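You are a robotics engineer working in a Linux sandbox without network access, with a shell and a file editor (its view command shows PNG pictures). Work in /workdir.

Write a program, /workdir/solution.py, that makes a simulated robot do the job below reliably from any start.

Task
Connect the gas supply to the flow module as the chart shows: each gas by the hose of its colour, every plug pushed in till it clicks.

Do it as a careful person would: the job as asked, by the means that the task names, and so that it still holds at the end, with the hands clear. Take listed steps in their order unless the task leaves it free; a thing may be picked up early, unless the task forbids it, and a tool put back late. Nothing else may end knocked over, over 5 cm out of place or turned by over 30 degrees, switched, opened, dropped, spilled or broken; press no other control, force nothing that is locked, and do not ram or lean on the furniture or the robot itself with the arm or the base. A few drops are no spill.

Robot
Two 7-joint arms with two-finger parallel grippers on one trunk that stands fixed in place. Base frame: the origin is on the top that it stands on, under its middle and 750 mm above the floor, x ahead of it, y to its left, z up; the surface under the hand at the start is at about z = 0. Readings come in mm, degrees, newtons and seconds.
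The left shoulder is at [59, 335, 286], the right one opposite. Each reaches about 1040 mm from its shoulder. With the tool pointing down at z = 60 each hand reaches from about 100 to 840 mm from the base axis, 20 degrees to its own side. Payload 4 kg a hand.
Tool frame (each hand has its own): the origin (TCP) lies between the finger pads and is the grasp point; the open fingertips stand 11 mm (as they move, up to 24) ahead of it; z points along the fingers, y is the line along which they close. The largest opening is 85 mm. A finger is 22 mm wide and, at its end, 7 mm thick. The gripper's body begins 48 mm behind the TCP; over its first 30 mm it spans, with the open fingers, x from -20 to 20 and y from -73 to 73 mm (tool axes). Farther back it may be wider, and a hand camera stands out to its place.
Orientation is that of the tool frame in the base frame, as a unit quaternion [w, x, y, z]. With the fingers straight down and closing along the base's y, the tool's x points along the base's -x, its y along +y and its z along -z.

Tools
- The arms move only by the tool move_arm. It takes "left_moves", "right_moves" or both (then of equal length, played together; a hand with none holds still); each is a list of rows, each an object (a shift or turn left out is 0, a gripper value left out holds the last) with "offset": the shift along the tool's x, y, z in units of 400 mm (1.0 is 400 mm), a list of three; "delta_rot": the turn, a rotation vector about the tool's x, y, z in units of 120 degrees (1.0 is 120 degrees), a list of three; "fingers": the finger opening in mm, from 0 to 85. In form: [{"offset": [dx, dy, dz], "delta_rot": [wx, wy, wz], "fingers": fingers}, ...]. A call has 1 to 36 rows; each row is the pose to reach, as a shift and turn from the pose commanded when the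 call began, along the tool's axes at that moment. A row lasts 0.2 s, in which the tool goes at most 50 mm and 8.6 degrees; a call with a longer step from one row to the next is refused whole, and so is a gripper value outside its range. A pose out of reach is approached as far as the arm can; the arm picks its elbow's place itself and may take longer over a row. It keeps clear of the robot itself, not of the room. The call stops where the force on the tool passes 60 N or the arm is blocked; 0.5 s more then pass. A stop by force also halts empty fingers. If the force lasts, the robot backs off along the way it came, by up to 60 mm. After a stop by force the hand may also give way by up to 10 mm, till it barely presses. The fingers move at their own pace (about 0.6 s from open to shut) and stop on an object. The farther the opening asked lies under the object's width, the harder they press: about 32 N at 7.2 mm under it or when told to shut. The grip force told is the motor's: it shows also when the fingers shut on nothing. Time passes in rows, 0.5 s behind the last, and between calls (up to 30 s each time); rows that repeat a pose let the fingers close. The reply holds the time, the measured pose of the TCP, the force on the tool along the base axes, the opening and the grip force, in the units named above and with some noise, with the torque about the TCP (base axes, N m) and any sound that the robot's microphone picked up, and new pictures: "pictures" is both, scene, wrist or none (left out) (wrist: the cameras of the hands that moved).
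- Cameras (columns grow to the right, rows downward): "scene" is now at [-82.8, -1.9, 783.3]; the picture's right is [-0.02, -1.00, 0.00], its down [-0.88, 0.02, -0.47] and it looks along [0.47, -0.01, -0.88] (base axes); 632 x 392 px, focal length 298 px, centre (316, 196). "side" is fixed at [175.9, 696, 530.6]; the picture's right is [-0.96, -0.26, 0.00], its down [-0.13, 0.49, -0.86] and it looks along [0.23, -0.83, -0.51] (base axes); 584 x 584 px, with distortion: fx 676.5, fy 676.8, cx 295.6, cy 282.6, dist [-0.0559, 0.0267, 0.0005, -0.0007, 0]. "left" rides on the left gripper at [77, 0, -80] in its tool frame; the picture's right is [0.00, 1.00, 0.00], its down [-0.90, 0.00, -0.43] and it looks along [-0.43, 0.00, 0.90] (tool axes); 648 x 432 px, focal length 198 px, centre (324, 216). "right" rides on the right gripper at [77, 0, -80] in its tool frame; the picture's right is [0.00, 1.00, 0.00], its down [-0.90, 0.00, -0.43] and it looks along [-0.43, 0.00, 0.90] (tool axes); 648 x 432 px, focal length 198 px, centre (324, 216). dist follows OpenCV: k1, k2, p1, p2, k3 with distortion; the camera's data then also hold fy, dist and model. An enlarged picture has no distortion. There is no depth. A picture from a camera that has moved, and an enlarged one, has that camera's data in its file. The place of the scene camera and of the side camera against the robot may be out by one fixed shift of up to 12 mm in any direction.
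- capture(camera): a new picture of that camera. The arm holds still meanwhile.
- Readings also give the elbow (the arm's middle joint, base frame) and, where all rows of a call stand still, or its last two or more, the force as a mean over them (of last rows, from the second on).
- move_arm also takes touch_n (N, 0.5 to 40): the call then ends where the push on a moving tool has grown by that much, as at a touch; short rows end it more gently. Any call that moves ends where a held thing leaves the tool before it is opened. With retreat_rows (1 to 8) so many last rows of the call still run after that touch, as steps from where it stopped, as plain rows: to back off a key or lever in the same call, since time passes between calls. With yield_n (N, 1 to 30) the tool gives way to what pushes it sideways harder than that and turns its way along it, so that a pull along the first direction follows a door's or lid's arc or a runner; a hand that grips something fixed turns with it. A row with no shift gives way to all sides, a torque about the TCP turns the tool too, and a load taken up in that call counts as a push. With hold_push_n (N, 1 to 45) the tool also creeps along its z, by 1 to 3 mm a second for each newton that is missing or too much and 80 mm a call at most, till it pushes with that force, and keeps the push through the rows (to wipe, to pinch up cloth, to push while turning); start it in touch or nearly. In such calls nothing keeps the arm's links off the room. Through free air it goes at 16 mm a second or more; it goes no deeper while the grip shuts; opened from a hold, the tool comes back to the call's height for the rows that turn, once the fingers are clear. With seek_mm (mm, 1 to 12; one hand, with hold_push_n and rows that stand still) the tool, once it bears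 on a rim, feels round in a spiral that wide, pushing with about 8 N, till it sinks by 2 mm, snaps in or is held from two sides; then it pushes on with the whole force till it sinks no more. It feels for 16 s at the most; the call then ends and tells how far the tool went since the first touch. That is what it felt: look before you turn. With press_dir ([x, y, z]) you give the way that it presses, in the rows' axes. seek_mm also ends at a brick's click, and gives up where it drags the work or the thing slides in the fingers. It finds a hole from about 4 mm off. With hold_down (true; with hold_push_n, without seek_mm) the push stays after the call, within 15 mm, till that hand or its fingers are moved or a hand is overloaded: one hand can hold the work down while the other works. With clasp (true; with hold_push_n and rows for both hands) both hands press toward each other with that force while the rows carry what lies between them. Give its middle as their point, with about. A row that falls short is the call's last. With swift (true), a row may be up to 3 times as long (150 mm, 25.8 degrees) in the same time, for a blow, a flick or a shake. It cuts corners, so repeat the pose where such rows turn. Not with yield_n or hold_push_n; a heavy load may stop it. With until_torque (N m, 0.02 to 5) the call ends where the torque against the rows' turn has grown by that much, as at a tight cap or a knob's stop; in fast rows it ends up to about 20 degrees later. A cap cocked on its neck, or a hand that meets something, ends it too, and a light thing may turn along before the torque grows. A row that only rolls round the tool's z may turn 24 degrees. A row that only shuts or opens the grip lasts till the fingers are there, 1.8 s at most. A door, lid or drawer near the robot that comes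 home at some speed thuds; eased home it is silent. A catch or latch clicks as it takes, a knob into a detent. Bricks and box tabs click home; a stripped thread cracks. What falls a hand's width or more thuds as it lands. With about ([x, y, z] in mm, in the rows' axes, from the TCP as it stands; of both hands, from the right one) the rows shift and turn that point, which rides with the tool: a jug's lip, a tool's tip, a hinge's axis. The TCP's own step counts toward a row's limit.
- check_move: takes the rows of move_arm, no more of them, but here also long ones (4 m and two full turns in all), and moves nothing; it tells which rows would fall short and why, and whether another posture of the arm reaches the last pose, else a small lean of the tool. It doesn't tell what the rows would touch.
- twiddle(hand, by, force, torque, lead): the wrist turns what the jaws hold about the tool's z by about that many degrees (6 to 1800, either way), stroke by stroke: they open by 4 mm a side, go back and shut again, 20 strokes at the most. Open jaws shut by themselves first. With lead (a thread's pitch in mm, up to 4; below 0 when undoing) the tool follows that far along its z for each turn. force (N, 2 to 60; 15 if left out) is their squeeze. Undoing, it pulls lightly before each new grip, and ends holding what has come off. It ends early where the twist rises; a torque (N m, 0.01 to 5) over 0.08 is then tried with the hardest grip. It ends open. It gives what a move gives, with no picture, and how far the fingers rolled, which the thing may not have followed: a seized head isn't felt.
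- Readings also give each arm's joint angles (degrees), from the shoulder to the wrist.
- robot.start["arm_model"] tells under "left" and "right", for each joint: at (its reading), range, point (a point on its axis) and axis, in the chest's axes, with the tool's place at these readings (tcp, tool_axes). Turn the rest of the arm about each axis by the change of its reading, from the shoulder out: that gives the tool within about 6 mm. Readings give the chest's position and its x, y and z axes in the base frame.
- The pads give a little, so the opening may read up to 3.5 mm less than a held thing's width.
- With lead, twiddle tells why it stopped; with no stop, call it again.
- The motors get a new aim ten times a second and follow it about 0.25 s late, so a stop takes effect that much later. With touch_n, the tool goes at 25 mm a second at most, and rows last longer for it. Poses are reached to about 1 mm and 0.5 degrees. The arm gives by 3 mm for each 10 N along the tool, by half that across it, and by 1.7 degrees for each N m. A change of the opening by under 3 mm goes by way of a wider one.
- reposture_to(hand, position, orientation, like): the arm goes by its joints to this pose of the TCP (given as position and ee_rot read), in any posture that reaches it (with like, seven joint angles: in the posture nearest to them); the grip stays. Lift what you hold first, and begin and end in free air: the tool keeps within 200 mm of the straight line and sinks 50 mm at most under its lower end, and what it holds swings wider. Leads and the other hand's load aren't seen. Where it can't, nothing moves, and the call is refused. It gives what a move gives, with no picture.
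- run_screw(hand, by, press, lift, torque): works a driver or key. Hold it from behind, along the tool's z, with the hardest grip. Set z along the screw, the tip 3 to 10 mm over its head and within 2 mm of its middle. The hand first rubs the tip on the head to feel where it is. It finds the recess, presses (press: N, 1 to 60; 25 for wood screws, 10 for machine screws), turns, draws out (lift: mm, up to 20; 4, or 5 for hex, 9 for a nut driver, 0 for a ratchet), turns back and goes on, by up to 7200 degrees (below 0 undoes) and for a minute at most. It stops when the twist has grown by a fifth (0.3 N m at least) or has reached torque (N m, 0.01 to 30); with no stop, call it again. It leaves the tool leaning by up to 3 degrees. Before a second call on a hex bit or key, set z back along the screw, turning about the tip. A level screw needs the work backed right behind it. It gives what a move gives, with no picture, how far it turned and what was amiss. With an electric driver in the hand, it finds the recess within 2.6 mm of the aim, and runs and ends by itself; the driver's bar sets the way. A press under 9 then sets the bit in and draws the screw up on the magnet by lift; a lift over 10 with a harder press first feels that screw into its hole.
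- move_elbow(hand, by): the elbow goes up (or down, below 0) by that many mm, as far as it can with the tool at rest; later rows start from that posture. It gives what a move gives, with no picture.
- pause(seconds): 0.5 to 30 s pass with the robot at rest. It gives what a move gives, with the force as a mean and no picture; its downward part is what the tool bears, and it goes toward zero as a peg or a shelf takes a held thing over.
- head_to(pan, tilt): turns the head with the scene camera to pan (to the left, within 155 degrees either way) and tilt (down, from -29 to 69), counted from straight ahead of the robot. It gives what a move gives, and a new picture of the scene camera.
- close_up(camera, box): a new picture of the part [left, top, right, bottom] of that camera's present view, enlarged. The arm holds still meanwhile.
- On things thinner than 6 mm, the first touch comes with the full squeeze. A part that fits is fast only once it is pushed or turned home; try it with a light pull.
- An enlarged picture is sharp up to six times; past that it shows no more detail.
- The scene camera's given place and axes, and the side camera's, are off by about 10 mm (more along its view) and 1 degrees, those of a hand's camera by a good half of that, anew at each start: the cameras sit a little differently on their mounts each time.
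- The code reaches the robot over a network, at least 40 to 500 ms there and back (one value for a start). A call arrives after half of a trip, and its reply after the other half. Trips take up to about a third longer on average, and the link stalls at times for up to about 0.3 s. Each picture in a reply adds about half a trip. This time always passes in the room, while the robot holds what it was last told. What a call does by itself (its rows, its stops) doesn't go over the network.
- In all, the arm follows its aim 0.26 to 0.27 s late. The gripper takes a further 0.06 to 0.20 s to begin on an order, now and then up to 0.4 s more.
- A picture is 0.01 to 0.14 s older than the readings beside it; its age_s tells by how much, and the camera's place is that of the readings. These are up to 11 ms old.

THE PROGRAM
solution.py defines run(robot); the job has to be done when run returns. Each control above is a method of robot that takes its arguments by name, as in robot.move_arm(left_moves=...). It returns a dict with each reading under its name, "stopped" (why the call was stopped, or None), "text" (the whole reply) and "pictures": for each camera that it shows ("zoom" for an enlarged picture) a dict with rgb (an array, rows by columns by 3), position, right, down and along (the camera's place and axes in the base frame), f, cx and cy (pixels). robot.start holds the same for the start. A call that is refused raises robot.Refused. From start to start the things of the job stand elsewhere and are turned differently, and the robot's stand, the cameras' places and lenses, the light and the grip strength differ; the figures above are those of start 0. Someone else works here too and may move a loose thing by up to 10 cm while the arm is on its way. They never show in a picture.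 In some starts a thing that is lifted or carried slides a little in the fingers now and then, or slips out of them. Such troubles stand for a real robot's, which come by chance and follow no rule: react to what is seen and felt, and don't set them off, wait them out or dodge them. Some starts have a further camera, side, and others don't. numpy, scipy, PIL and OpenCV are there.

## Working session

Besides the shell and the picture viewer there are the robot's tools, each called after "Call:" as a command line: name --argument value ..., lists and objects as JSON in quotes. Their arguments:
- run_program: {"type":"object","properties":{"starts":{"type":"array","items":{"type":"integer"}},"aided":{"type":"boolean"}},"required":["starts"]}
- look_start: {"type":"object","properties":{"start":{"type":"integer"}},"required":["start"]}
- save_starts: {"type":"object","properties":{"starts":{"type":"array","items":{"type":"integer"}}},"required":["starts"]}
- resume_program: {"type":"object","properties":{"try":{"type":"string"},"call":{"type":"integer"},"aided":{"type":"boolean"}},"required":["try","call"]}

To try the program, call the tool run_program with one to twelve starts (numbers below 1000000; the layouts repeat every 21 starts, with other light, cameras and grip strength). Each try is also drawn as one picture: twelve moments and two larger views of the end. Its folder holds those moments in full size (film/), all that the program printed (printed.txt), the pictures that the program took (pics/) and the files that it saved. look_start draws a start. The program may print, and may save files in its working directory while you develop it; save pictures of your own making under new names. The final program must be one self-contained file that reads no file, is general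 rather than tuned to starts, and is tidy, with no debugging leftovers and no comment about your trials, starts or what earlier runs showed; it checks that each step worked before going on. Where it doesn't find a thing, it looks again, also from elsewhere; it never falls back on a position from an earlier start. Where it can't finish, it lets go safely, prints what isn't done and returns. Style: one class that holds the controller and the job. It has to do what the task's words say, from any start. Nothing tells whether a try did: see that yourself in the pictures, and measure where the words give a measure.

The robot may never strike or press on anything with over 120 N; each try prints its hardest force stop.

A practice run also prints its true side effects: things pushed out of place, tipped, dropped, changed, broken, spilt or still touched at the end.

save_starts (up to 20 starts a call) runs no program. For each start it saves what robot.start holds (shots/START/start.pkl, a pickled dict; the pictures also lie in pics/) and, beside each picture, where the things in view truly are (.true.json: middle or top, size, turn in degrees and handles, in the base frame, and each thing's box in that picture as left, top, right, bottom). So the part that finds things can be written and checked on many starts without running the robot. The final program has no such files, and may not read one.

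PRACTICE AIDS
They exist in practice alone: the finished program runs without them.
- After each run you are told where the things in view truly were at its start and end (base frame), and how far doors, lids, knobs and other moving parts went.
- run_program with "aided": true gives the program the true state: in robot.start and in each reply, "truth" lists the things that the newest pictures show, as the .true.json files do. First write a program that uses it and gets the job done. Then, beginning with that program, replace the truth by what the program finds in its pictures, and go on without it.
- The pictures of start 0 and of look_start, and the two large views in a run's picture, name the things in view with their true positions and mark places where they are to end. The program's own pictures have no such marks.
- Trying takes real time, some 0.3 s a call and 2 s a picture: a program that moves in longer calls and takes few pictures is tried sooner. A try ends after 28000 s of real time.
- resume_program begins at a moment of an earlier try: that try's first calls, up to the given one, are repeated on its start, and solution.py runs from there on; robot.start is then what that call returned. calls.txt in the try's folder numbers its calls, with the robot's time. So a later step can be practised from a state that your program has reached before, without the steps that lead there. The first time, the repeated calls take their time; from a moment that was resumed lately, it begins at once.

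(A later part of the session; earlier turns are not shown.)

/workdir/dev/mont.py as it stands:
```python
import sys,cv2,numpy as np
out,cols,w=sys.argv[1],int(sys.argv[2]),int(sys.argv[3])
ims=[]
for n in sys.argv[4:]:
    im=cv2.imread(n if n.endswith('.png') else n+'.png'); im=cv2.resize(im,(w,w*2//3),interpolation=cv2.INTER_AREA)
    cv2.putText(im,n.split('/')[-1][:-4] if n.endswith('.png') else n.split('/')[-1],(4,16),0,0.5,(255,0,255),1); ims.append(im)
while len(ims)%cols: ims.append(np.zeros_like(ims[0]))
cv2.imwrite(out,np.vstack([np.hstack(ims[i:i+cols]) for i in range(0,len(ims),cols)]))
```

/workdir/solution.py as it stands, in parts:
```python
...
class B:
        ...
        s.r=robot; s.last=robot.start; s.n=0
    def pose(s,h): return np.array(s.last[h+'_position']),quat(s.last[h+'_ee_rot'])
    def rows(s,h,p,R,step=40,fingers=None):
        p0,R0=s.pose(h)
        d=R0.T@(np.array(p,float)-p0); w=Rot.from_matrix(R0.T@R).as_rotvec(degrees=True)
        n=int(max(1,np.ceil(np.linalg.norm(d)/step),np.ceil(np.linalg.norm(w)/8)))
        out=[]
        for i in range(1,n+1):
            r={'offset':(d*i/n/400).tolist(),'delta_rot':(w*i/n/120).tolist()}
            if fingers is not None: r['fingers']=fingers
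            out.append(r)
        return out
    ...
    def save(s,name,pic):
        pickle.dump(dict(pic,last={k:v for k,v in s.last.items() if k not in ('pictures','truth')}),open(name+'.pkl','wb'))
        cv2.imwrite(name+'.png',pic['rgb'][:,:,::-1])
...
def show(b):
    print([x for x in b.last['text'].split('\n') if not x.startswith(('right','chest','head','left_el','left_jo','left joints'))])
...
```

View /tmp/a.png

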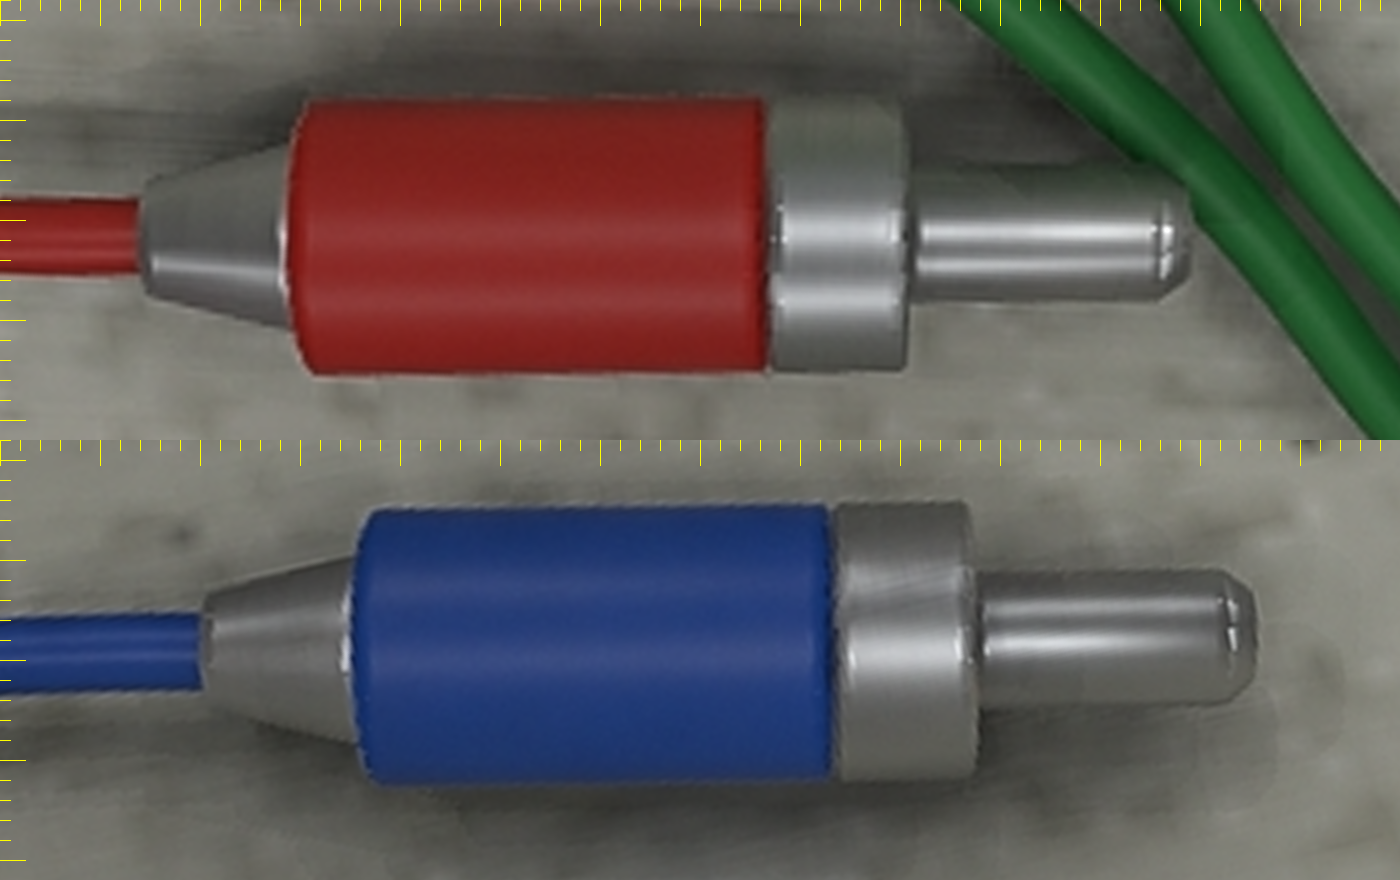

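```bash
cd /workdir && cat > dev/main.py <<'EOF'
"""Connect the gas supply to the flow module with the coloured hoses, as the chart shows.

Lengths are in mm and angles in degrees, in the robot's base frame. A tool pose is the array
[x, y, z, yaw, tilt, roll]. At zero angles the fingers point down and the hand's camera is on the
robot's side of them; tilt leans the fingertips forward, away from the camera.
"""
import itertools
from types import SimpleNamespace

import cv2
import numpy as np
from scipy import ndimage
from scipy.optimize import least_squares, linear_sum_assignment, minimize
from scipy.spatial.transform import Rotation

HANDS = ('left', 'right')
PARKED = {'left': np.array([260., 560., 380., 50., 0., 0.]),
          'right': np.array([260., -560., 380., -50., 0., 0.])}

# Hue and saturation of the five colours, with the bench top taken as neutral.
COLOURS = {'brown': (19, .46), 'red': (0, .63), 'blue': (225, .65), 'green': (135, .5),
           'yellow': (48, .72)}

# The two boxes: a row of five ringed sockets on each front face.
SOCKET_HEIGHT, SOCKET_PITCH, RING_RADIUS = 40., 46., 13.
BOX_HEIGHT, CHART_SETBACK = 100., 80.


def tool_axes(pose):
    """The tool's axes (as columns) for one pose or a stack of them."""
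    angles = np.asarray(pose, float)[..., 3:] * [1, -1, 1]
    return Rotation.from_euler('ZYX', angles, degrees=True).as_matrix() * [-1, 1, -1]


def heading(yaw):
    """The level unit vector(s) that point along a yaw angle."""
    yaw = np.radians(yaw)
    return np.stack([np.cos(yaw), np.sin(yaw), np.zeros_like(yaw)], -1)


def wrap(angle):
    return (angle + 180) % 360 - 180


def grid(*axes):
    """All combinations of the given values, one to a row."""
    return np.stack(np.meshgrid(*axes, indexing='ij'), -1).reshape(-1, len(axes)).astype(float)


def project(view, points):
    local = (np.asarray(points, float) - view.eye) @ view.axes
    return view.centre + view.f * local[..., :2] / np.maximum(local[..., 2:], 1e-3)


def lookup(image, pixels, outside=0.):
    """Interpolated values of an image at any array of pixel places."""
    flat = np.clip(pixels.reshape(-1, 2) - .5, -1e4, 1e4).astype(np.float32)
    count = len(flat)
    padded = np.resize(flat, (count // 512 + 1, 512, 2))
    values = cv2.remap(image, padded, None, cv2.INTER_LINEAR, borderValue=(outside,) * 4)
    return values.reshape((-1,) + image.shape[2:])[:count].reshape(pixels.shape[:-1] + image.shape[2:])


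def sample(view, image, points, outside=0.):
    return lookup(image, project(view, points), outside)


def remounted(view, fix):
    """The view with its camera shifted by fix[:3] and turned by fix[3:], in the camera's axes."""
    moved = SimpleNamespace(**vars(view))
    moved.eye = view.eye + view.axes @ fix[:3]
    moved.axes = view.axes @ Rotation.from_rotvec(fix[3:], degrees=True).as_matrix()
    return moved


def tints(image):
    """How much (0 to 1) each pixel of a white-balanced image shows of each of the colours."""
    hue, saturation, value = cv2.split(cv2.cvtColor(image.astype(np.float32), cv2.COLOR_RGB2HSV))
    off = np.stack([np.abs(wrap(hue - h)) for h, _ in COLOURS.values()])
    nearest = off.argmin(0)
    clear = np.clip((saturation * value - .03) / .04, 0, 1) * (off.min(0) < 30)
    return {colour: (np.clip((saturation / full - .3) / .4, 0, 1) * clear * (nearest == k)).astype(np.float32)
            for k, (colour, (_, full)) in enumerate(COLOURS.items())}


def socket_row(box):
    """The five sockets, from left to right, of a box given as [x, y, z, yaw] of the middle one."""
    return box[:3] + np.outer(2 - np.arange(5), SOCKET_PITCH * heading(box[3] + 90))


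def find_boxes(view):
    """Both rows of ringed sockets in one view, as [supply, flow module]; None if they don't show."""
    xs, ys = np.arange(300., 640., 2.), np.arange(-520., 520., 2.)
    centres = grid(xs, ys, [SOCKET_HEIGHT])
    turn = np.linspace(0, 2 * np.pi, 12, endpoint=False)
    spokes = np.stack([0 * turn, np.cos(turn), np.sin(turn)], -1)
    image = np.log(view.image + 12)
    ring, around = (sample(view, image, centres[:, None] + radius * spokes) for radius in (9, 16.5))
    step = ring - around
    mean_step = step.mean(1, keepdims=True)
    size = np.linalg.norm(mean_step, axis=2)
    weakest = np.sort((step * mean_step).sum(2) / (size + 1e-6), 1)[:, 1]
    mottle = np.linalg.norm(ring - ring.mean(1, keepdims=True), axis=2).mean(1)
    hole = (ring.mean(1) - sample(view, image, centres)).max(1)
    score = np.clip(np.minimum(weakest - mottle, 2 * hole), 0, .6).reshape(len(xs), len(ys))
    score = ndimage.maximum_filter(score, (2, 3)).astype(np.float32)
    rows = grid(xs, ys, [SOCKET_HEIGHT], np.arange(-24., 25., 2.))
    rows = rows[np.repeat(score.ravel() > .1, 25)]
    if not len(rows):
        return None
    places = rows[:, None, :2] + (2 - np.arange(5))[:, None] * SOCKET_PITCH * heading(rows[:, None, 3] + 90)[..., :2]
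    each = lookup(score, ((places - [xs[0], ys[0]]) / 2 + .5)[..., ::-1])
    merit = each.mean(1) + np.sort(each, 1)[:, 1] - 1e-3 * np.abs(rows[:, 3])
    boxes = []
    for _ in range(2):
        best = merit.argmax()
        if merit[best] < .3:
            return None
        boxes.append(rows[best])
        merit[np.linalg.norm(rows[:, :2] - rows[best, :2], axis=1) < 5 * SOCKET_PITCH] = 0
    return np.array(sorted(boxes, key=lambda box: -np.ptp(ring_colours(view, box), axis=1).mean()))


def ring_colours(view, box):
    """The colours of a box's five rings, each as a share of the ring's brightness."""
    spokes = grid([0], [-6.5, 6.5], [-6.5, 6.5])
    colours = np.median(sample(view, view.image, socket_row(box)[:, None] + spokes), 1)
    return colours / (colours.max(1, keepdims=True) + 1)


def ring_pixel(view, centre, yaw):
    """The exact pixel of a ring's middle, from its outer edge; None unless the whole ring shows."""
    turn = np.linspace(0, 2 * np.pi, 48, endpoint=False)
    across, up = heading(yaw + 90), np.array([0, 0, 1.])
    spokes = np.outer(np.cos(turn), across) + np.outer(np.sin(turn), up)
    terms = np.stack([np.cos(turn), np.sin(turn), turn * 0 + 1, np.cos(2 * turn), np.sin(2 * turn)], 1)
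    for span in (6, 4, 2):
        radii = RING_RADIUS + np.arange(-span, span, .1)
        profiles = sample(view, view.image, centre + spokes[:, None] * radii[:, None], np.nan)
        if np.isnan(profiles).any():
            return None
        slopes = np.linalg.norm(ndimage.gaussian_filter1d(profiles, 4, 1, order=1, mode='nearest'), axis=2)
        edge = radii[slopes.argmax(1)]
        weights = np.ones(len(turn))
        for _ in range(8):
            fit = np.linalg.lstsq(terms * weights[:, None], edge * weights, rcond=None)[0]
            misfit = edge - terms @ fit
            weights = 1 / np.hypot(1, misfit / .3)
        centre = centre + fit[0] * across + fit[1] * up
    whole = (np.abs(misfit) < .5).mean() > .9 and abs(fit[2] - RING_RADIUS) < .9
    return project(view, centre) if whole else None


class HoseJob:
    """The controller of both arms and the job that they do."""

    def __init__(self, robot):
        self.robot = robot
        self.reading = robot.start
        self.aim = {hand: self.measured(hand, 0.) for hand in HANDS}
        self.hand = None
        self.lens = {}
        for hand in HANDS:
            view, axes = self.as_view(robot.start['pictures'][hand]), tool_axes(self.aim[hand])
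            view.eye, view.axes = (view.eye - self.aim[hand][:3]) @ axes, axes.T @ view.axes
            self.lens[hand] = view
        self.fix = {hand: np.zeros(6) for hand in HANDS}
        self.boxes_seen_by = {}

    # ---- Motion

    def measured(self, hand, near_yaw):
        """The hand's pose as last read, its yaw counted from the nearest full turn."""
        w, x, y, z = self.reading[hand + '_ee_rot']
        axes = Rotation.from_quat([x, y, z, w]).as_matrix()
        yaw, pitch, roll = Rotation.from_matrix(axes * [-1, 1, -1]).as_euler('ZYX', degrees=True)
        return np.array([*self.reading[hand + '_position'], near_yaw + wrap(yaw - near_yaw), -pitch, roll])

    def rows(self, hand, path):
        """A list of poses as rows of move_arm."""
        start = self.aim[hand]
        axes = tool_axes(start)
        return [{'offset': ((pose[:3] - start[:3]) @ axes / 400).tolist(),
                 'delta_rot': (Rotation.from_matrix(axes.T @ tool_axes(pose)).as_rotvec(degrees=True) / 120).tolist()}
                for pose in path]

    def path(self, hand, goals, step, turn=8.):
        """Poses from the hand's aim through the goals, at most step mm and turn degrees apart."""
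        path = [self.aim[hand]]
        for goal in goals:
            start, change = path[-1], goal - path[-1]
            count = int(max(np.linalg.norm(change[:3]) / step, np.linalg.norm(change[3:]) / turn)) + 1
            path += [start + change * k / count for k in range(1, count + 1)]
        return path[1:]

    def play(self, paths, fingers=None, rest=2, **options):
        """Run the hands' paths together and let them settle. True if nothing stopped them."""
        count = max(map(len, paths.values())) + rest
        paths = {hand: path + path[-1:] * (count - len(path)) for hand, path in paths.items()}
        for first in range(0, count, 36):
            moves = {hand + '_moves': self.rows(hand, path[first:first + 36]) for hand, path in paths.items()}
            if fingers is not None:
                moves[self.hand + '_moves'][0]['fingers'] = fingers
            self.reading = self.robot.move_arm(**moves, **options)
            for hand, path in paths.items():
                self.aim[hand] = path[first:first + 36][-1]
            if self.reading['stopped']:
                break
        arrived = not self.reading['stopped']
        for hand in paths:
            at = self.measured(hand, self.aim[hand][3])
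            if not arrived or np.abs(at - self.aim[hand]).max() > 6:
                self.aim[hand], arrived = at, False
        return arrived

    def move(self, *goals, step=45., **options):
        """Move the working hand through the goals."""
        return self.play({self.hand: self.path(self.hand, goals, step)}, **options)

    def bring(self, hand, *goals, **options):
        """Make this the working hand and move it through the goals, while the other one parks."""
        paths = {hand: self.path(hand, goals, 45.)}
        if self.hand not in (hand, None):
            paths[self.hand] = self.path(self.hand, [PARKED[self.hand]], 48.)
        self.hand = hand
        return self.play(paths, **options)

    def park_both(self):
        self.play({hand: self.path(hand, [PARKED[hand]], 45.) for hand in HANDS})
        self.hand = None

    # ---- Pictures

    @staticmethod
    def as_view(picture):
        return SimpleNamespace(image=picture['rgb'].astype(np.float32), eye=np.array(picture['position'], float),
                               axes=np.stack([picture['right'], picture['down'], picture['along']], 1),
                               f=picture['f'], centre=np.array([picture['cx'], picture['cy']]))

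    def zoom(self, camera, whole, pixels):
        """An enlarged view of that part of the camera's whole view which holds these pixels."""
        size = np.array(whole.image.shape[1::-1])
        pixels = np.clip(pixels, 0, size)
        half = np.maximum(np.ptp(pixels, axis=0) / size, 1 / 6).max() * size / 2
        middle = np.clip((pixels.min(0) + pixels.max(0)) / 2, half, size - half)
        box = [int(round(edge)) for edge in (*(middle - half), *(middle + half))]
        return self.as_view(self.robot.close_up(camera=camera, box=box)['pictures']['zoom'])

    def raw_look(self, points):
        """The working hand's enlarged view of these points, with the camera where it is said to be."""
        pose, whole = self.aim[self.hand], SimpleNamespace(**vars(self.lens[self.hand]))
        whole.eye, whole.axes = pose[:3] + tool_axes(pose) @ whole.eye, tool_axes(pose) @ whole.axes
        return self.zoom(self.hand, whole, project(remounted(whole, self.fix[self.hand]), points))

    def look(self, points):
        return remounted(self.raw_look(points), self.fix[self.hand])

    # ---- The sockets

    @property
    def boxes(self):
        return self.boxes_seen_by[self.hand]

    def calibrate(self, hand):
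        """Find the sockets with this hand's camera, and from several views its true mounting too."""
        for x, y, z, tilt in ((330, 0, 200, 28), (300, 30, 240, 32), (360, -30, 260, 20), (250, 0, 200, 28)):
            self.bring(hand, np.array([x, y, z, 0., tilt, 0.]), fingers=85, rest=3)
            wide = self.raw_look(grid([x + 60, x + 200], [y - 380, y + 380], [SOCKET_HEIGHT]))
            boxes = find_boxes(wide)
            if boxes is not None:
                break
        else:
            return False
        views = [wide]
        order = (0, 1) if hand == 'right' else (1, 0)
        for index, turn in zip(np.repeat(order, 2), (0, 40, -40, 0) if hand == 'right' else (0, -40, 40, 0)):
            box = boxes[index]
            stand = box[:3] - 50 * heading(box[3]) - 30 * heading(box[3] + turn) + [0, 0, 100]
            self.move(np.array([*stand, box[3] + turn, 12., 0.]), rest=3)
            views.append(self.raw_look((socket_row(box)[:, None] + grid([0], [-24, 24], [-24, 24])).reshape(-1, 3)))
        self.fix[hand], self.boxes_seen_by[hand], error = adjust(views, boxes)
        return error < .3


def adjust(views, boxes):
    """The camera's mounting error and the boxes' places that agree best with the rings in the views."""
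    guess = np.concatenate([np.zeros(6), boxes.ravel()])

    def sockets(values):
        return np.concatenate([socket_row(box) for box in values[6:].reshape(2, 4)])

    def misfit(values, sightings):
        places = sockets(values)
        errors = [(project(remounted(view, values[:6]), places[found]) - pixels).ravel() * 200 / view.f
                  for view, found, pixels in sightings]
        leash = np.concatenate([values[:3] / 8, values[3:6], values[[8, 12]] - SOCKET_HEIGHT])
        return np.concatenate(errors + [.1 * leash])

    for _ in range(3):
        sightings = []
        for view in views:
            seen = remounted(view, guess[:6])
            pixels = [ring_pixel(seen, place, guess[9 + 4 * (k // 5)]) for k, place in enumerate(sockets(guess))]
            found = [k for k, pixel in enumerate(pixels) if pixel is not None]
            if found:
                sightings.append((view, found, np.array([pixels[k] for k in found])))
        if not sightings:
            break
        fit = least_squares(misfit, guess, args=(sightings,), loss='soft_l1', f_scale=.3)
        guess = fit.x
    enough = sum(len(found) > 1 for _, found, _ in sightings) >= 4
    return guess[:6], guess[6:].reshape(2, 4), np.sqrt(np.mean(fit.fun ** 2)) if enough else np.inf
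EOF
cat > dev/e5.py <<'EOF'
def run(robot):
    import time
    np.set_printoptions(precision=2,suppress=True,linewidth=200)
    j=HoseJob(robot)
    j.park_both()
    print(j.reading['left_joint angles'],j.reading['right_joint angles'])
    whole=j.as_view(robot.head_to(pan=0,tilt=42)['pictures']['scene'])
    j.zoom('scene',whole,project(whole,grid([480,640],[-300,300],[90,440])))
    for h in HANDS:
        t=time.process_time()
        print(h,j.calibrate(h),j.fix[h],j.boxes.ravel(),time.process_time()-t)
        face=j.boxes[:,0].mean()
        j.move(np.array([face-130,0,325,0,-12,0.]))
        print(j.reading[h+'_joint angles'],j.reading[h+'_position'])
        for s in (1,-1):
            j.look(grid([60,face],[-30*s,420*s],[0]))
EOF
cat dev/main.py dev/e5.py > solution.py
```

```text
(no output)
```

Call:
run_program --starts '[0,3,7,11,16,19]' --aided true

```text
start 0: the program ran to its end; ended at 49 s after 29 calls; force stops 0; side effects: none; picture: runs/007_start0/film.png
truly, at the start (base frame, mm): brown hose middle [336.0, -364.0, 4.0]; brown hose plug middle [327.0, -201.0, 7.0], turned -58.0 degrees; brown hose plug middle [369.0, -202.0, 7.0], turned -30.0 degrees; red hose middle [368.0, 268.0, 3.0]; red hose plug middle [338.0, 107.0, 7.0], turned -3.0 degrees; red hose plug middle [378.0, 105.0, 7.0], turned -3.0 degrees; blue hose middle [336.0, -249.0, 3.0]; blue hose plug middle [275.0, -98.0, 7.0], turned 11.0 degrees; blue hose plug middle [314.0, -85.0, 7.0], turned 16.0 degrees; green hose middle [327.0, 100.0, 4.0]; green hose plug middle [373.0, -22.0, 7.0], turned -19.0 degrees; green hose plug middle [409.0, -35.0, 7.0], turned 160.0 degrees; yellow hose middle [221.0, 111.0, 3.0]; yellow hose plug middle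 [152.0, -38.0, 7.0], turned 162.0 degrees; yellow hose plug middle [190.0, -50.0, 7.0], turned 162.0 degrees
truly, at the end (base frame, mm): brown hose middle [336.0, -364.0, 4.0]; brown hose plug middle [327.0, -201.0, 7.0], turned -58.0 degrees; brown hose plug middle [369.0, -202.0, 7.0], turned -30.0 degrees; red hose middle [368.0, 268.0, 3.0]; red hose plug middle [338.0, 107.0, 7.0], turned -3.0 degrees; red hose plug middle [378.0, 105.0, 7.0], turned -3.0 degrees; blue hose middle [336.0, -249.0, 3.0]; blue hose plug middle [275.0, -98.0, 7.0], turned 11.0 degrees; blue hose plug middle [314.0, -85.0, 7.0], turned 16.0 degrees; green hose middle [327.0, 100.0, 4.0]; green hose plug middle [373.0, -22.0, 7.0], turned -19.0 degrees; green hose plug middle [409.0, -35.0, 7.0], turned 160.0 degrees; yellow hose middle [221.0, 111.0, 3.0]; yellow hose plug middle [152.0, -38.0, 7.0], turned 162.0 degrees; yellow hose plug middle [190.0, -50.0, 7.0], turned 162.0 degrees; folded blue lab t-shirt middle [133.0, 618.0, 29.0], turned -89.0 degrees
[7.6, -4.2, 53.2, 95.3, 3.5, 87.2, 175.5] [14.9, -4.7, 60.6, 95.1, 4.0, 87.2, 175.6]
left True [ 1.14 -0.74 -1.56  0.54  0.22 -0.12] [ 425.53  156.76   40.6     0.01  425.49 -173.51   40.53   -0.07] 0.9644541829999999
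[18.7, 23.8, -44.0, 81.3, 5.8, 86.9, 118.4] [292.6, 3.9, 324.8]
right True [ 3.38 -0.91  6.41  0.09  0.05 -0.4 ] [ 427.    155.34   39.14    0.    427.06 -174.65   39.11    0.02] 1.100338704
[20.4, 23.9, -41.6, 80.1, 5.1, 87.5, 119.2] [295.9, -0.1, 326.5]

start 3: the program ran to its end; ended at 45 s after 29 calls; force stops 0; side effects: none; picture: runs/007_start3/film.png
truly, at the start (base frame, mm): brown hose middle [286.0, -388.0, 3.0]; brown hose plug middle [264.0, -225.0, 7.0], turned 0.0 degrees; brown hose plug middle [305.0, -225.0, 7.0], turned 178.0 degrees; red hose middle [327.0, 64.0, 4.0]; red hose plug middle [256.0, -83.0, 7.0], turned -18.0 degrees; red hose plug middle [293.0, -96.0, 7.0], turned -19.0 degrees; blue hose middle [417.0, -381.0, 3.0]; blue hose plug middle [374.0, -235.0, 7.0], turned 28.0 degrees; blue hose plug middle [410.0, -215.0, 7.0], turned -152.0 degrees; green hose middle [382.0, 95.0, 4.0]; green hose plug middle [421.0, -64.0, 7.0], turned 21.0 degrees; green hose plug middle [458.0, -50.0, 7.0], turned 21.0 degrees; yellow hose middle [216.0, 178.0, 3.0]; yellow hose plug middle [191.0, 16.0, 7.0], turned 178.0 degrees; yellow hose plug middle [231.0, 15.0, 7.0], turned 178.0 degrees; green banded collection tube middle [446.0, -615.0, 48.0], turned -90.0 degrees
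truly, at the end (base frame, mm): brown hose middle [286.0, -388.0, 3.0]; brown hose plug middle [264.0, -225.0, 7.0], turned 0.0 degrees; brown hose plug middle [305.0, -225.0, 7.0], turned 178.0 degrees; red hose middle [327.0, 64.0, 4.0]; red hose plug middle [256.0, -83.0, 7.0], turned -18.0 degrees; red hose plug middle [293.0, -96.0, 7.0], turned -19.0 degrees; blue hose middle [417.0, -381.0, 3.0]; blue hose plug middle [374.0, -235.0, 7.0], turned 28.0 degrees; blue hose plug middle [410.0, -215.0, 7.0], turned -152.0 degrees; green hose middle [382.0, 95.0, 4.0]; green hose plug middle [421.0, -64.0, 7.0], turned 21.0 degrees; green hose plug middle [458.0, -50.0, 7.0], turned 21.0 degrees; yellow hose middle [216.0, 178.0, 3.0]; yellow hose plug middle [191.0, 16.0, 7.0], turned 178.0 degrees; yellow hose plug middle [231.0, 15.0, 7.0], turned 178.0 degrees; folded blue lab t-shirt middle [183.0, 568.0, 29.0], turned -89.0 degrees
[7.7, -4.2, 53.4, 95.6, 3.3, 86.9, 175.5] [-113.3, 35.8, -111.7, 92.9, 33.4, 100.0, 133.7]
left True [-3.37 -4.97 -4.47 -0.02 -0.23  0.08] [ 475.19  103.09   39.67   -0.05  475.28 -226.76   39.47   -0.03] 1.1340067450000002
[17.2, 30.3, -45.9, 73.0, 10.9, 91.4, 119.6] [343.7, 0.1, 325.4]
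right True [ 5.27 -0.03 -4.41 -0.01  0.72  0.03] [ 473.    103.37   39.89   -0.03  472.88 -226.54   39.95    0.03] 1.066812542
[-122.8, -25.3, -153.0, 74.0, -17.3, 93.6, 149.2] [343.8, -1.1, 324.1]

start 7: the program ran to its end; ended at 46 s after 29 calls; force stops 0; side effects: none; picture: runs/007_start7/film.png
truly, at the start (base frame, mm): brown hose middle [188.0, -350.0, 4.0]; brown hose plug middle [238.0, -198.0, 7.0], turned -29.0 degrees; brown hose plug middle [273.0, -207.0, 7.0], turned -31.0 degrees; red hose middle [333.0, 178.0, 3.0]; red hose plug middle [333.0, 14.0, 7.0], turned -173.0 degrees; red hose plug middle [373.0, 19.0, 7.0], turned 7.0 degrees; blue hose middle [249.0, -274.0, 3.0]; blue hose plug middle [316.0, -123.0, 7.0], turned -31.0 degrees; blue hose plug middle [356.0, -150.0, 7.0], turned 152.0 degrees; green hose middle [147.0, 56.0, 3.0]; green hose plug middle [167.0, -107.0, 7.0], turned 14.0 degrees; green hose plug middle [205.0, -97.0, 7.0], turned -167.0 degrees; yellow hose middle [52.0, 128.0, 3.0]; yellow hose plug middle [118.0, -22.0, 7.0], turned -149.0 degrees; yellow hose plug middle [153.0, -1.0, 7.0], turned -149.0 degrees
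truly, at the end (base frame, mm): brown hose middle [188.0, -350.0, 4.0]; brown hose plug middle [238.0, -198.0, 7.0], turned -29.0 degrees; brown hose plug middle [273.0, -207.0, 7.0], turned -31.0 degrees; red hose middle [333.0, 178.0, 3.0]; red hose plug middle [333.0, 14.0, 7.0], turned -173.0 degrees; red hose plug middle [373.0, 19.0, 7.0], turned 7.0 degrees; blue hose middle [249.0, -274.0, 3.0]; blue hose plug middle [316.0, -123.0, 7.0], turned -31.0 degrees; blue hose plug middle [356.0, -150.0, 7.0], turned 152.0 degrees; green hose middle [147.0, 56.0, 3.0]; green hose plug middle [167.0, -107.0, 7.0], turned 14.0 degrees; green hose plug middle [205.0, -97.0, 7.0], turned -167.0 degrees; yellow hose middle [52.0, 128.0, 3.0]; yellow hose plug middle [118.0, -22.0, 7.0], turned -149.0 degrees; yellow hose plug middle [153.0, -1.0, 7.0], turned -149.0 degrees; folded blue lab t-shirt middle [134.0, 568.0, 29.0], turned -89.0 degrees
[3.8, -3.9, 49.7, 95.9, 2.9, 86.8, 175.5] [65.4, -40.5, 60.5, 95.6, 35.7, 104.2, 127.9]
left True [-1.87 -0.83 -7.92  0.55 -0.41  0.07] [ 426.08  104.84   39.79   -0.07  426.35 -225.39   39.57   -0.02] 0.835892544
[16.2, 26.2, -49.2, 79.9, 8.8, 87.8, 116.0] [298.5, 1.1, 325.0]
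right True [ 3.56  3.56  3.34 -0.04 -0.03  0.13] [ 425.07  103.35   39.81   -0.07  425.2  -226.56   39.54   -0.01] 0.8678233200000001
[49.2, 18.6, 2.5, 81.5, -9.5, 88.3, 134.4] [295.0, -2.0, 326.8]

start 11: the program ran to its end; ended at 46 s after 29 calls; force stops 0; side effects: none; picture: runs/007_start11/film.png
truly, at the start (base frame, mm): brown hose middle [297.0, -210.0, 6.0]; brown hose plug middle [216.0, -71.0, 7.0], turned 21.0 degrees; brown hose plug middle [255.0, -57.0, 7.0], turned -160.0 degrees; red hose middle [306.0, 241.0, 5.0]; red hose plug middle [350.0, 82.0, 7.0], turned -161.0 degrees; red hose plug middle [388.0, 100.0, 7.0], turned 22.0 degrees; blue hose middle [231.0, -291.0, 3.0]; blue hose plug middle [293.0, -140.0, 7.0], turned -29.0 degrees; blue hose plug middle [328.0, -160.0, 7.0], turned 150.0 degrees; green hose middle [322.0, 125.0, 4.0]; green hose plug middle [324.0, 2.0, 7.0], turned 44.0 degrees; green hose plug middle [369.0, -53.0, 7.0], turned 2.0 degrees; yellow hose middle [257.0, 222.0, 4.0]; yellow hose plug middle [193.0, 71.0, 7.0], turned -20.0 degrees; yellow hose plug middle [231.0, 60.0, 7.0], turned -11.0 degrees
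truly, at the end (base frame, mm): brown hose middle [297.0, -210.0, 6.0]; brown hose plug middle [216.0, -71.0, 7.0], turned 21.0 degrees; brown hose plug middle [255.0, -57.0, 7.0], turned -160.0 degrees; red hose middle [306.0, 241.0, 5.0]; red hose plug middle [350.0, 82.0, 7.0], turned -161.0 degrees; red hose plug middle [388.0, 100.0, 7.0], turned 22.0 degrees; blue hose middle [231.0, -291.0, 3.0]; blue hose plug middle [293.0, -140.0, 7.0], turned -29.0 degrees; blue hose plug middle [328.0, -160.0, 7.0], turned 150.0 degrees; green hose middle [322.0, 125.0, 4.0]; green hose plug middle [324.0, 2.0, 7.0], turned 44.0 degrees; green hose plug middle [369.0, -53.0, 7.0], turned 2.0 degrees; yellow hose middle [257.0, 222.0, 4.0]; yellow hose plug middle [193.0, 71.0, 7.0], turned -20.0 degrees; yellow hose plug middle [231.0, 60.0, 7.0], turned -11.0 degrees; folded blue lab t-shirt middle [133.0, 618.0, 29.0], turned -89.0 degrees
[5.2, -4.2, 50.7, 95.9, 3.3, 86.7, 175.4] [9.3, -4.0, 55.4, 95.3, 3.3, 87.3, 175.7]
left True [ 2.01 -2.5  -2.52 -0.27  0.36  0.27] [ 424.33  154.     39.83    0.01  424.52 -176.01   39.75   -0.  ] 0.8293519989999999
[17.9, 25.4, -46.4, 80.1, 7.4, 87.5, 116.8] [296.4, -0.9, 324.9]
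right True [ 3.91  4.46 -6.83 -0.16  0.39 -0.61] [ 423.34  155.23   40.42    0.01  423.34 -175.05   40.55   -0.02] 0.8013295609999997
[20.0, 24.1, -43.6, 80.8, 6.1, 87.0, 117.4] [290.2, 1.6, 324.6]

start 16: the program ran to its end; ended at 44 s after 29 calls; force stops 0; side effects: none; picture: runs/007_start16/film.png
truly, at the start (base frame, mm): brown hose middle [200.0, -267.0, 3.0]; brown hose plug middle [194.0, -103.0, 7.0], turned -5.0 degrees; brown hose plug middle [234.0, -107.0, 7.0], turned 173.0 degrees; red hose middle [321.0, 227.0, 3.0]; red hose plug middle [351.0, 68.0, 7.0], turned 9.0 degrees; red hose plug middle [389.0, 77.0, 7.0], turned 20.0 degrees; blue hose middle [358.0, -259.0, 3.0]; blue hose plug middle [349.0, -96.0, 7.0], turned -4.0 degrees; blue hose plug middle [389.0, -99.0, 7.0], turned 176.0 degrees; green hose middle [265.0, 143.0, 4.0]; green hose plug middle [234.0, -23.0, 7.0], turned -5.0 degrees; green hose plug middle [272.0, -16.0, 7.0], turned -3.0 degrees; yellow hose middle [65.0, 148.0, 3.0]; yellow hose plug middle [117.0, -7.0, 7.0], turned -169.0 degrees
truly, at the end (base frame, mm): brown hose middle [200.0, -267.0, 3.0]; brown hose plug middle [194.0, -103.0, 7.0], turned -5.0 degrees; brown hose plug middle [234.0, -107.0, 7.0], turned 173.0 degrees; red hose middle [321.0, 227.0, 3.0]; red hose plug middle [351.0, 68.0, 7.0], turned 9.0 degrees; red hose plug middle [389.0, 77.0, 7.0], turned 20.0 degrees; blue hose middle [358.0, -259.0, 3.0]; blue hose plug middle [349.0, -96.0, 7.0], turned -4.0 degrees; blue hose plug middle [389.0, -99.0, 7.0], turned 176.0 degrees; green hose middle [265.0, 143.0, 4.0]; green hose plug middle [234.0, -23.0, 7.0], turned -5.0 degrees; green hose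 plug middle [272.0, -16.0, 7.0], turned -3.0 degrees; yellow hose middle [65.0, 148.0, 3.0]; yellow hose plug middle [78.0, -15.0, 7.0], turned -169.0 degrees; yellow hose plug middle [117.0, -7.0, 7.0], turned -169.0 degrees; folded blue lab t-shirt middle [133.0, 618.0, 29.0], turned -89.0 degrees
[10.3, -4.6, 56.2, 95.3, 3.7, 87.3, 175.7] [7.1, -4.3, 52.7, 96.0, 3.5, 86.6, 175.5]
left True [ -1.59   6.59 -16.29   0.92  -0.05   0.06] [ 425.51  154.05   40.42    0.01  425.51 -176.23   40.26   -0.08] 0.993396479
[19.2, 25.0, -44.4, 79.7, 6.7, 87.8, 117.6] [297.3, -1.1, 325.7]
right True [ 0.46  4.34 -1.26  0.18 -0.54  0.21] [ 423.24  154.02   40.83    0.01  423.47 -175.81   40.67    0.05] 0.983464677
[18.4, 25.0, -45.6, 80.1, 7.0, 87.8, 117.2] [295.3, -0.3, 325.8]

start 19: the program ran to its end; ended at 46 s after 29 calls; force stops 0; side effects: none; picture: runs/007_start19/film.png
truly, at the start (base frame, mm): brown hose middle [224.0, -302.0, 3.0]; brown hose plug middle [207.0, -139.0, 7.0], turned -1.0 degrees; brown hose plug middle [247.0, -139.0, 7.0], turned 177.0 degrees; red hose middle [428.0, 151.0, 4.0]; red hose plug middle [424.0, 2.0, 7.0], turned 163.0 degrees; red hose plug middle [463.0, -10.0, 7.0], turned -14.0 degrees; blue hose middle [321.0, -287.0, 3.0]; blue hose plug middle [332.0, -123.0, 7.0], turned -11.0 degrees; blue hose plug middle [371.0, -131.0, 7.0], turned 169.0 degrees; green hose middle [367.0, 120.0, 3.0]; green hose plug middle [289.0, -25.0, 7.0], turned -21.0 degrees; green hose plug middle [326.0, -39.0, 7.0], turned 157.0 degrees; yellow hose middle [48.0, 80.0, 3.0]; yellow hose plug middle [118.0, -68.0, 7.0], turned -148.0 degrees; yellow hose plug middle [152.0, -47.0, 7.0], turned -148.0 degrees
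truly, at the end (base frame, mm): brown hose middle [224.0, -302.0, 3.0]; brown hose plug middle [207.0, -139.0, 7.0], turned -1.0 degrees; brown hose plug middle [247.0, -139.0, 7.0], turned 177.0 degrees; red hose middle [428.0, 151.0, 4.0]; red hose plug middle [424.0, 2.0, 7.0], turned 163.0 degrees; red hose plug middle [463.0, -10.0, 7.0], turned -14.0 degrees; blue hose middle [321.0, -287.0, 3.0]; blue hose plug middle [332.0, -123.0, 7.0], turned -11.0 degrees; blue hose plug middle [371.0, -131.0, 7.0], turned 169.0 degrees; green hose middle [367.0, 120.0, 3.0]; green hose plug middle [289.0, -25.0, 7.0], turned -21.0 degrees; green hose plug middle [326.0, -39.0, 7.0], turned 157.0 degrees; yellow hose middle [48.0, 80.0, 3.0]; yellow hose plug middle [118.0, -68.0, 7.0], turned -148.0 degrees; yellow hose plug middle [152.0, -47.0, 7.0], turned -148.0 degrees; folded blue lab t-shirt middle [183.0, 618.0, 29.0], turned -89.0 degrees
[6.3, -3.9, 52.2, 95.3, 3.2, 87.3, 175.7] [7.2, -4.2, 52.8, 95.7, 3.3, 86.9, 175.2]
left True [ 3.8   3.32  7.97 -0.3  -0.15 -0.17] [ 475.08  154.09   40.03    0.07  474.98 -175.82   40.36    0.06] 0.9356355330000001
[16.6, 29.7, -45.3, 74.1, 10.4, 90.3, 120.7] [345.3, 3.4, 322.4]
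right True [ 0.22  3.84  5.36 -0.07  0.37 -0.46] [ 473.28  154.17   40.15    0.    473.7  -175.61   40.05    0.07] 1.0051980500000002
[16.5, 29.7, -46.2, 74.1, 10.5, 90.7, 119.5] [340.6, -2.1, 325.3]
```

```bash
cd /workdir/runs; for d in $(ls -d 0* | tail -6); do echo $d; cat $d/printed.txt; done; ls $d/pics
```

```text
007_start0
[7.6, -4.2, 53.2, 95.3, 3.5, 87.2, 175.5] [14.9, -4.7, 60.6, 95.1, 4.0, 87.2, 175.6]
left True [ 1.14 -0.74 -1.56  0.54  0.22 -0.12] [ 425.53  156.76   40.6     0.01  425.49 -173.51   40.53   -0.07] 0.9644541829999999
[18.7, 23.8, -44.0, 81.3, 5.8, 86.9, 118.4] [292.6, 3.9, 324.8]
right True [ 3.38 -0.91  6.41  0.09  0.05 -0.4 ] [ 427.    155.34   39.14    0.    427.06 -174.65   39.11    0.02] 1.100338704
[20.4, 23.9, -41.6, 80.1, 5.1, 87.5, 119.2] [295.9, -0.1, 326.5]
007_start11
[5.2, -4.2, 50.7, 95.9, 3.3, 86.7, 175.4] [9.3, -4.0, 55.4, 95.3, 3.3, 87.3, 175.7]
left True [ 2.01 -2.5  -2.52 -0.27  0.36  0.27] [ 424.33  154.     39.83    0.01  424.52 -176.01   39.75   -0.  ] 0.8293519989999999
[17.9, 25.4, -46.4, 80.1, 7.4, 87.5, 116.8] [296.4, -0.9, 324.9]
right True [ 3.91  4.46 -6.83 -0.16  0.39 -0.61] [ 423.34  155.23   40.42    0.01  423.34 -175.05   40.55   -0.02] 0.8013295609999997
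[20.0, 24.1, -43.6, 80.8, 6.1, 87.0, 117.4] [290.2, 1.6, 324.6]
007_start16
[10.3, -4.6, 56.2, 95.3, 3.7, 87.3, 175.7] [7.1, -4.3, 52.7, 96.0, 3.5, 86.6, 175.5]
left True [ -1.59   6.59 -16.29   0.92  -0.05   0.06] [ 425.51  154.05   40.42    0.01  425.51 -176.23   40.26   -0.08] 0.993396479
[19.2, 25.0, -44.4, 79.7, 6.7, 87.8, 117.6] [297.3, -1.1, 325.7]
right True [ 0.46  4.34 -1.26  0.18 -0.54  0.21] [ 423.24  154.02   40.83    0.01  423.47 -175.81   40.67    0.05] 0.983464677
[18.4, 25.0, -45.6, 80.1, 7.0, 87.8, 117.2] [295.3, -0.3, 325.8]
007_start19
[6.3, -3.9, 52.2, 95.3, 3.2, 87.3, 175.7] [7.2, -4.2, 52.8, 95.7, 3.3, 86.9, 175.2]
left True [ 3.8   3.32  7.97 -0.3  -0.15 -0.17] [ 475.08  154.09   40.03    0.07  474.98 -175.82   40.36    0.06] 0.9356355330000001
[16.6, 29.7, -45.3, 74.1, 10.4, 90.3, 120.7] [345.3, 3.4, 322.4]
right True [ 0.22  3.84  5.36 -0.07  0.37 -0.46] [ 473.28  154.17   40.15    0.    473.7  -175.61   40.05    0.07] 1.0051980500000002
[16.5, 29.7, -46.2, 74.1, 10.5, 90.7, 119.5] [340.6, -2.1, 325.3]
007_start3
[7.7, -4.2, 53.4, 95.6, 3.3, 86.9, 175.5] [-113.3, 35.8, -111.7, 92.9, 33.4, 100.0, 133.7]
left True [-3.37 -4.97 -4.47 -0.02 -0.23  0.08] [ 475.19  103.09   39.67   -0.05  475.28 -226.76   39.47   -0.03] 1.1340067450000002
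[17.2, 30.3, -45.9, 73.0, 10.9, 91.4, 119.6] [343.7, 0.1, 325.4]
right True [ 5.27 -0.03 -4.41 -0.01  0.72  0.03] [ 473.    103.37   39.89   -0.03  472.88 -226.54   39.95    0.03] 1.066812542
[-122.8, -25.3, -153.0, 74.0, -17.3, 93.6, 149.2] [343.8, -1.1, 324.1]
007_start7
[3.8, -3.9, 49.7, 95.9, 2.9, 86.8, 175.5] [65.4, -40.5, 60.5, 95.6, 35.7, 104.2, 127.9]
left True [-1.87 -0.83 -7.92  0.55 -0.41  0.07] [ 426.08  104.84   39.79   -0.07  426.35 -225.39   39.57   -0.02] 0.835892544
[16.2, 26.2, -49.2, 79.9, 8.8, 87.8, 116.0] [298.5, 1.1, 325.0]
right True [ 3.56  3.56  3.34 -0.04 -0.03  0.13] [ 425.07  103.35   39.81   -0.07  425.2  -226.56   39.54   -0.01] 0.8678233200000001
[49.2, 18.6, 2.5, 81.5, -9.5, 88.3, 134.4] [295.0, -2.0, 326.8]
000_left.json
000_left.png
000_right.json
000_right.png
000_scene.json
000_scene.png
000_side.json
000_side.png
002_scene.json
002_scene.png
003_zoom.json
003_zoom.png
005_zoom.json
005_zoom.png
008_zoom.json
008_zoom.png
010_zoom.json
010_zoom.png
013_zoom.json
013_zoom.png
015_zoom.json
015_zoom.png
018_zoom.json
018_zoom.png
019_zoom.json
019_zoom.png
022_zoom.json
022_zoom.png
024_zoom.json
024_zoom.png
027_zoom.json
027_zoom.png
029_zoom.json
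029_zoom.png
032_zoom.json
032_zoom.png
034_zoom.json
034_zoom.png
035_zoom.json
035_zoom.png
```

```bash
cd /workdir/runs; python3 /workdir/dev/mont.py /tmp/a.png 3 520 007_start0/pics/{003,018,019}_zoom.png 007_start16/pics/{003,018,019}_zoom.png 007_start19/pics/{003,034,035}_zoom.png
```

```text
(no output)
```

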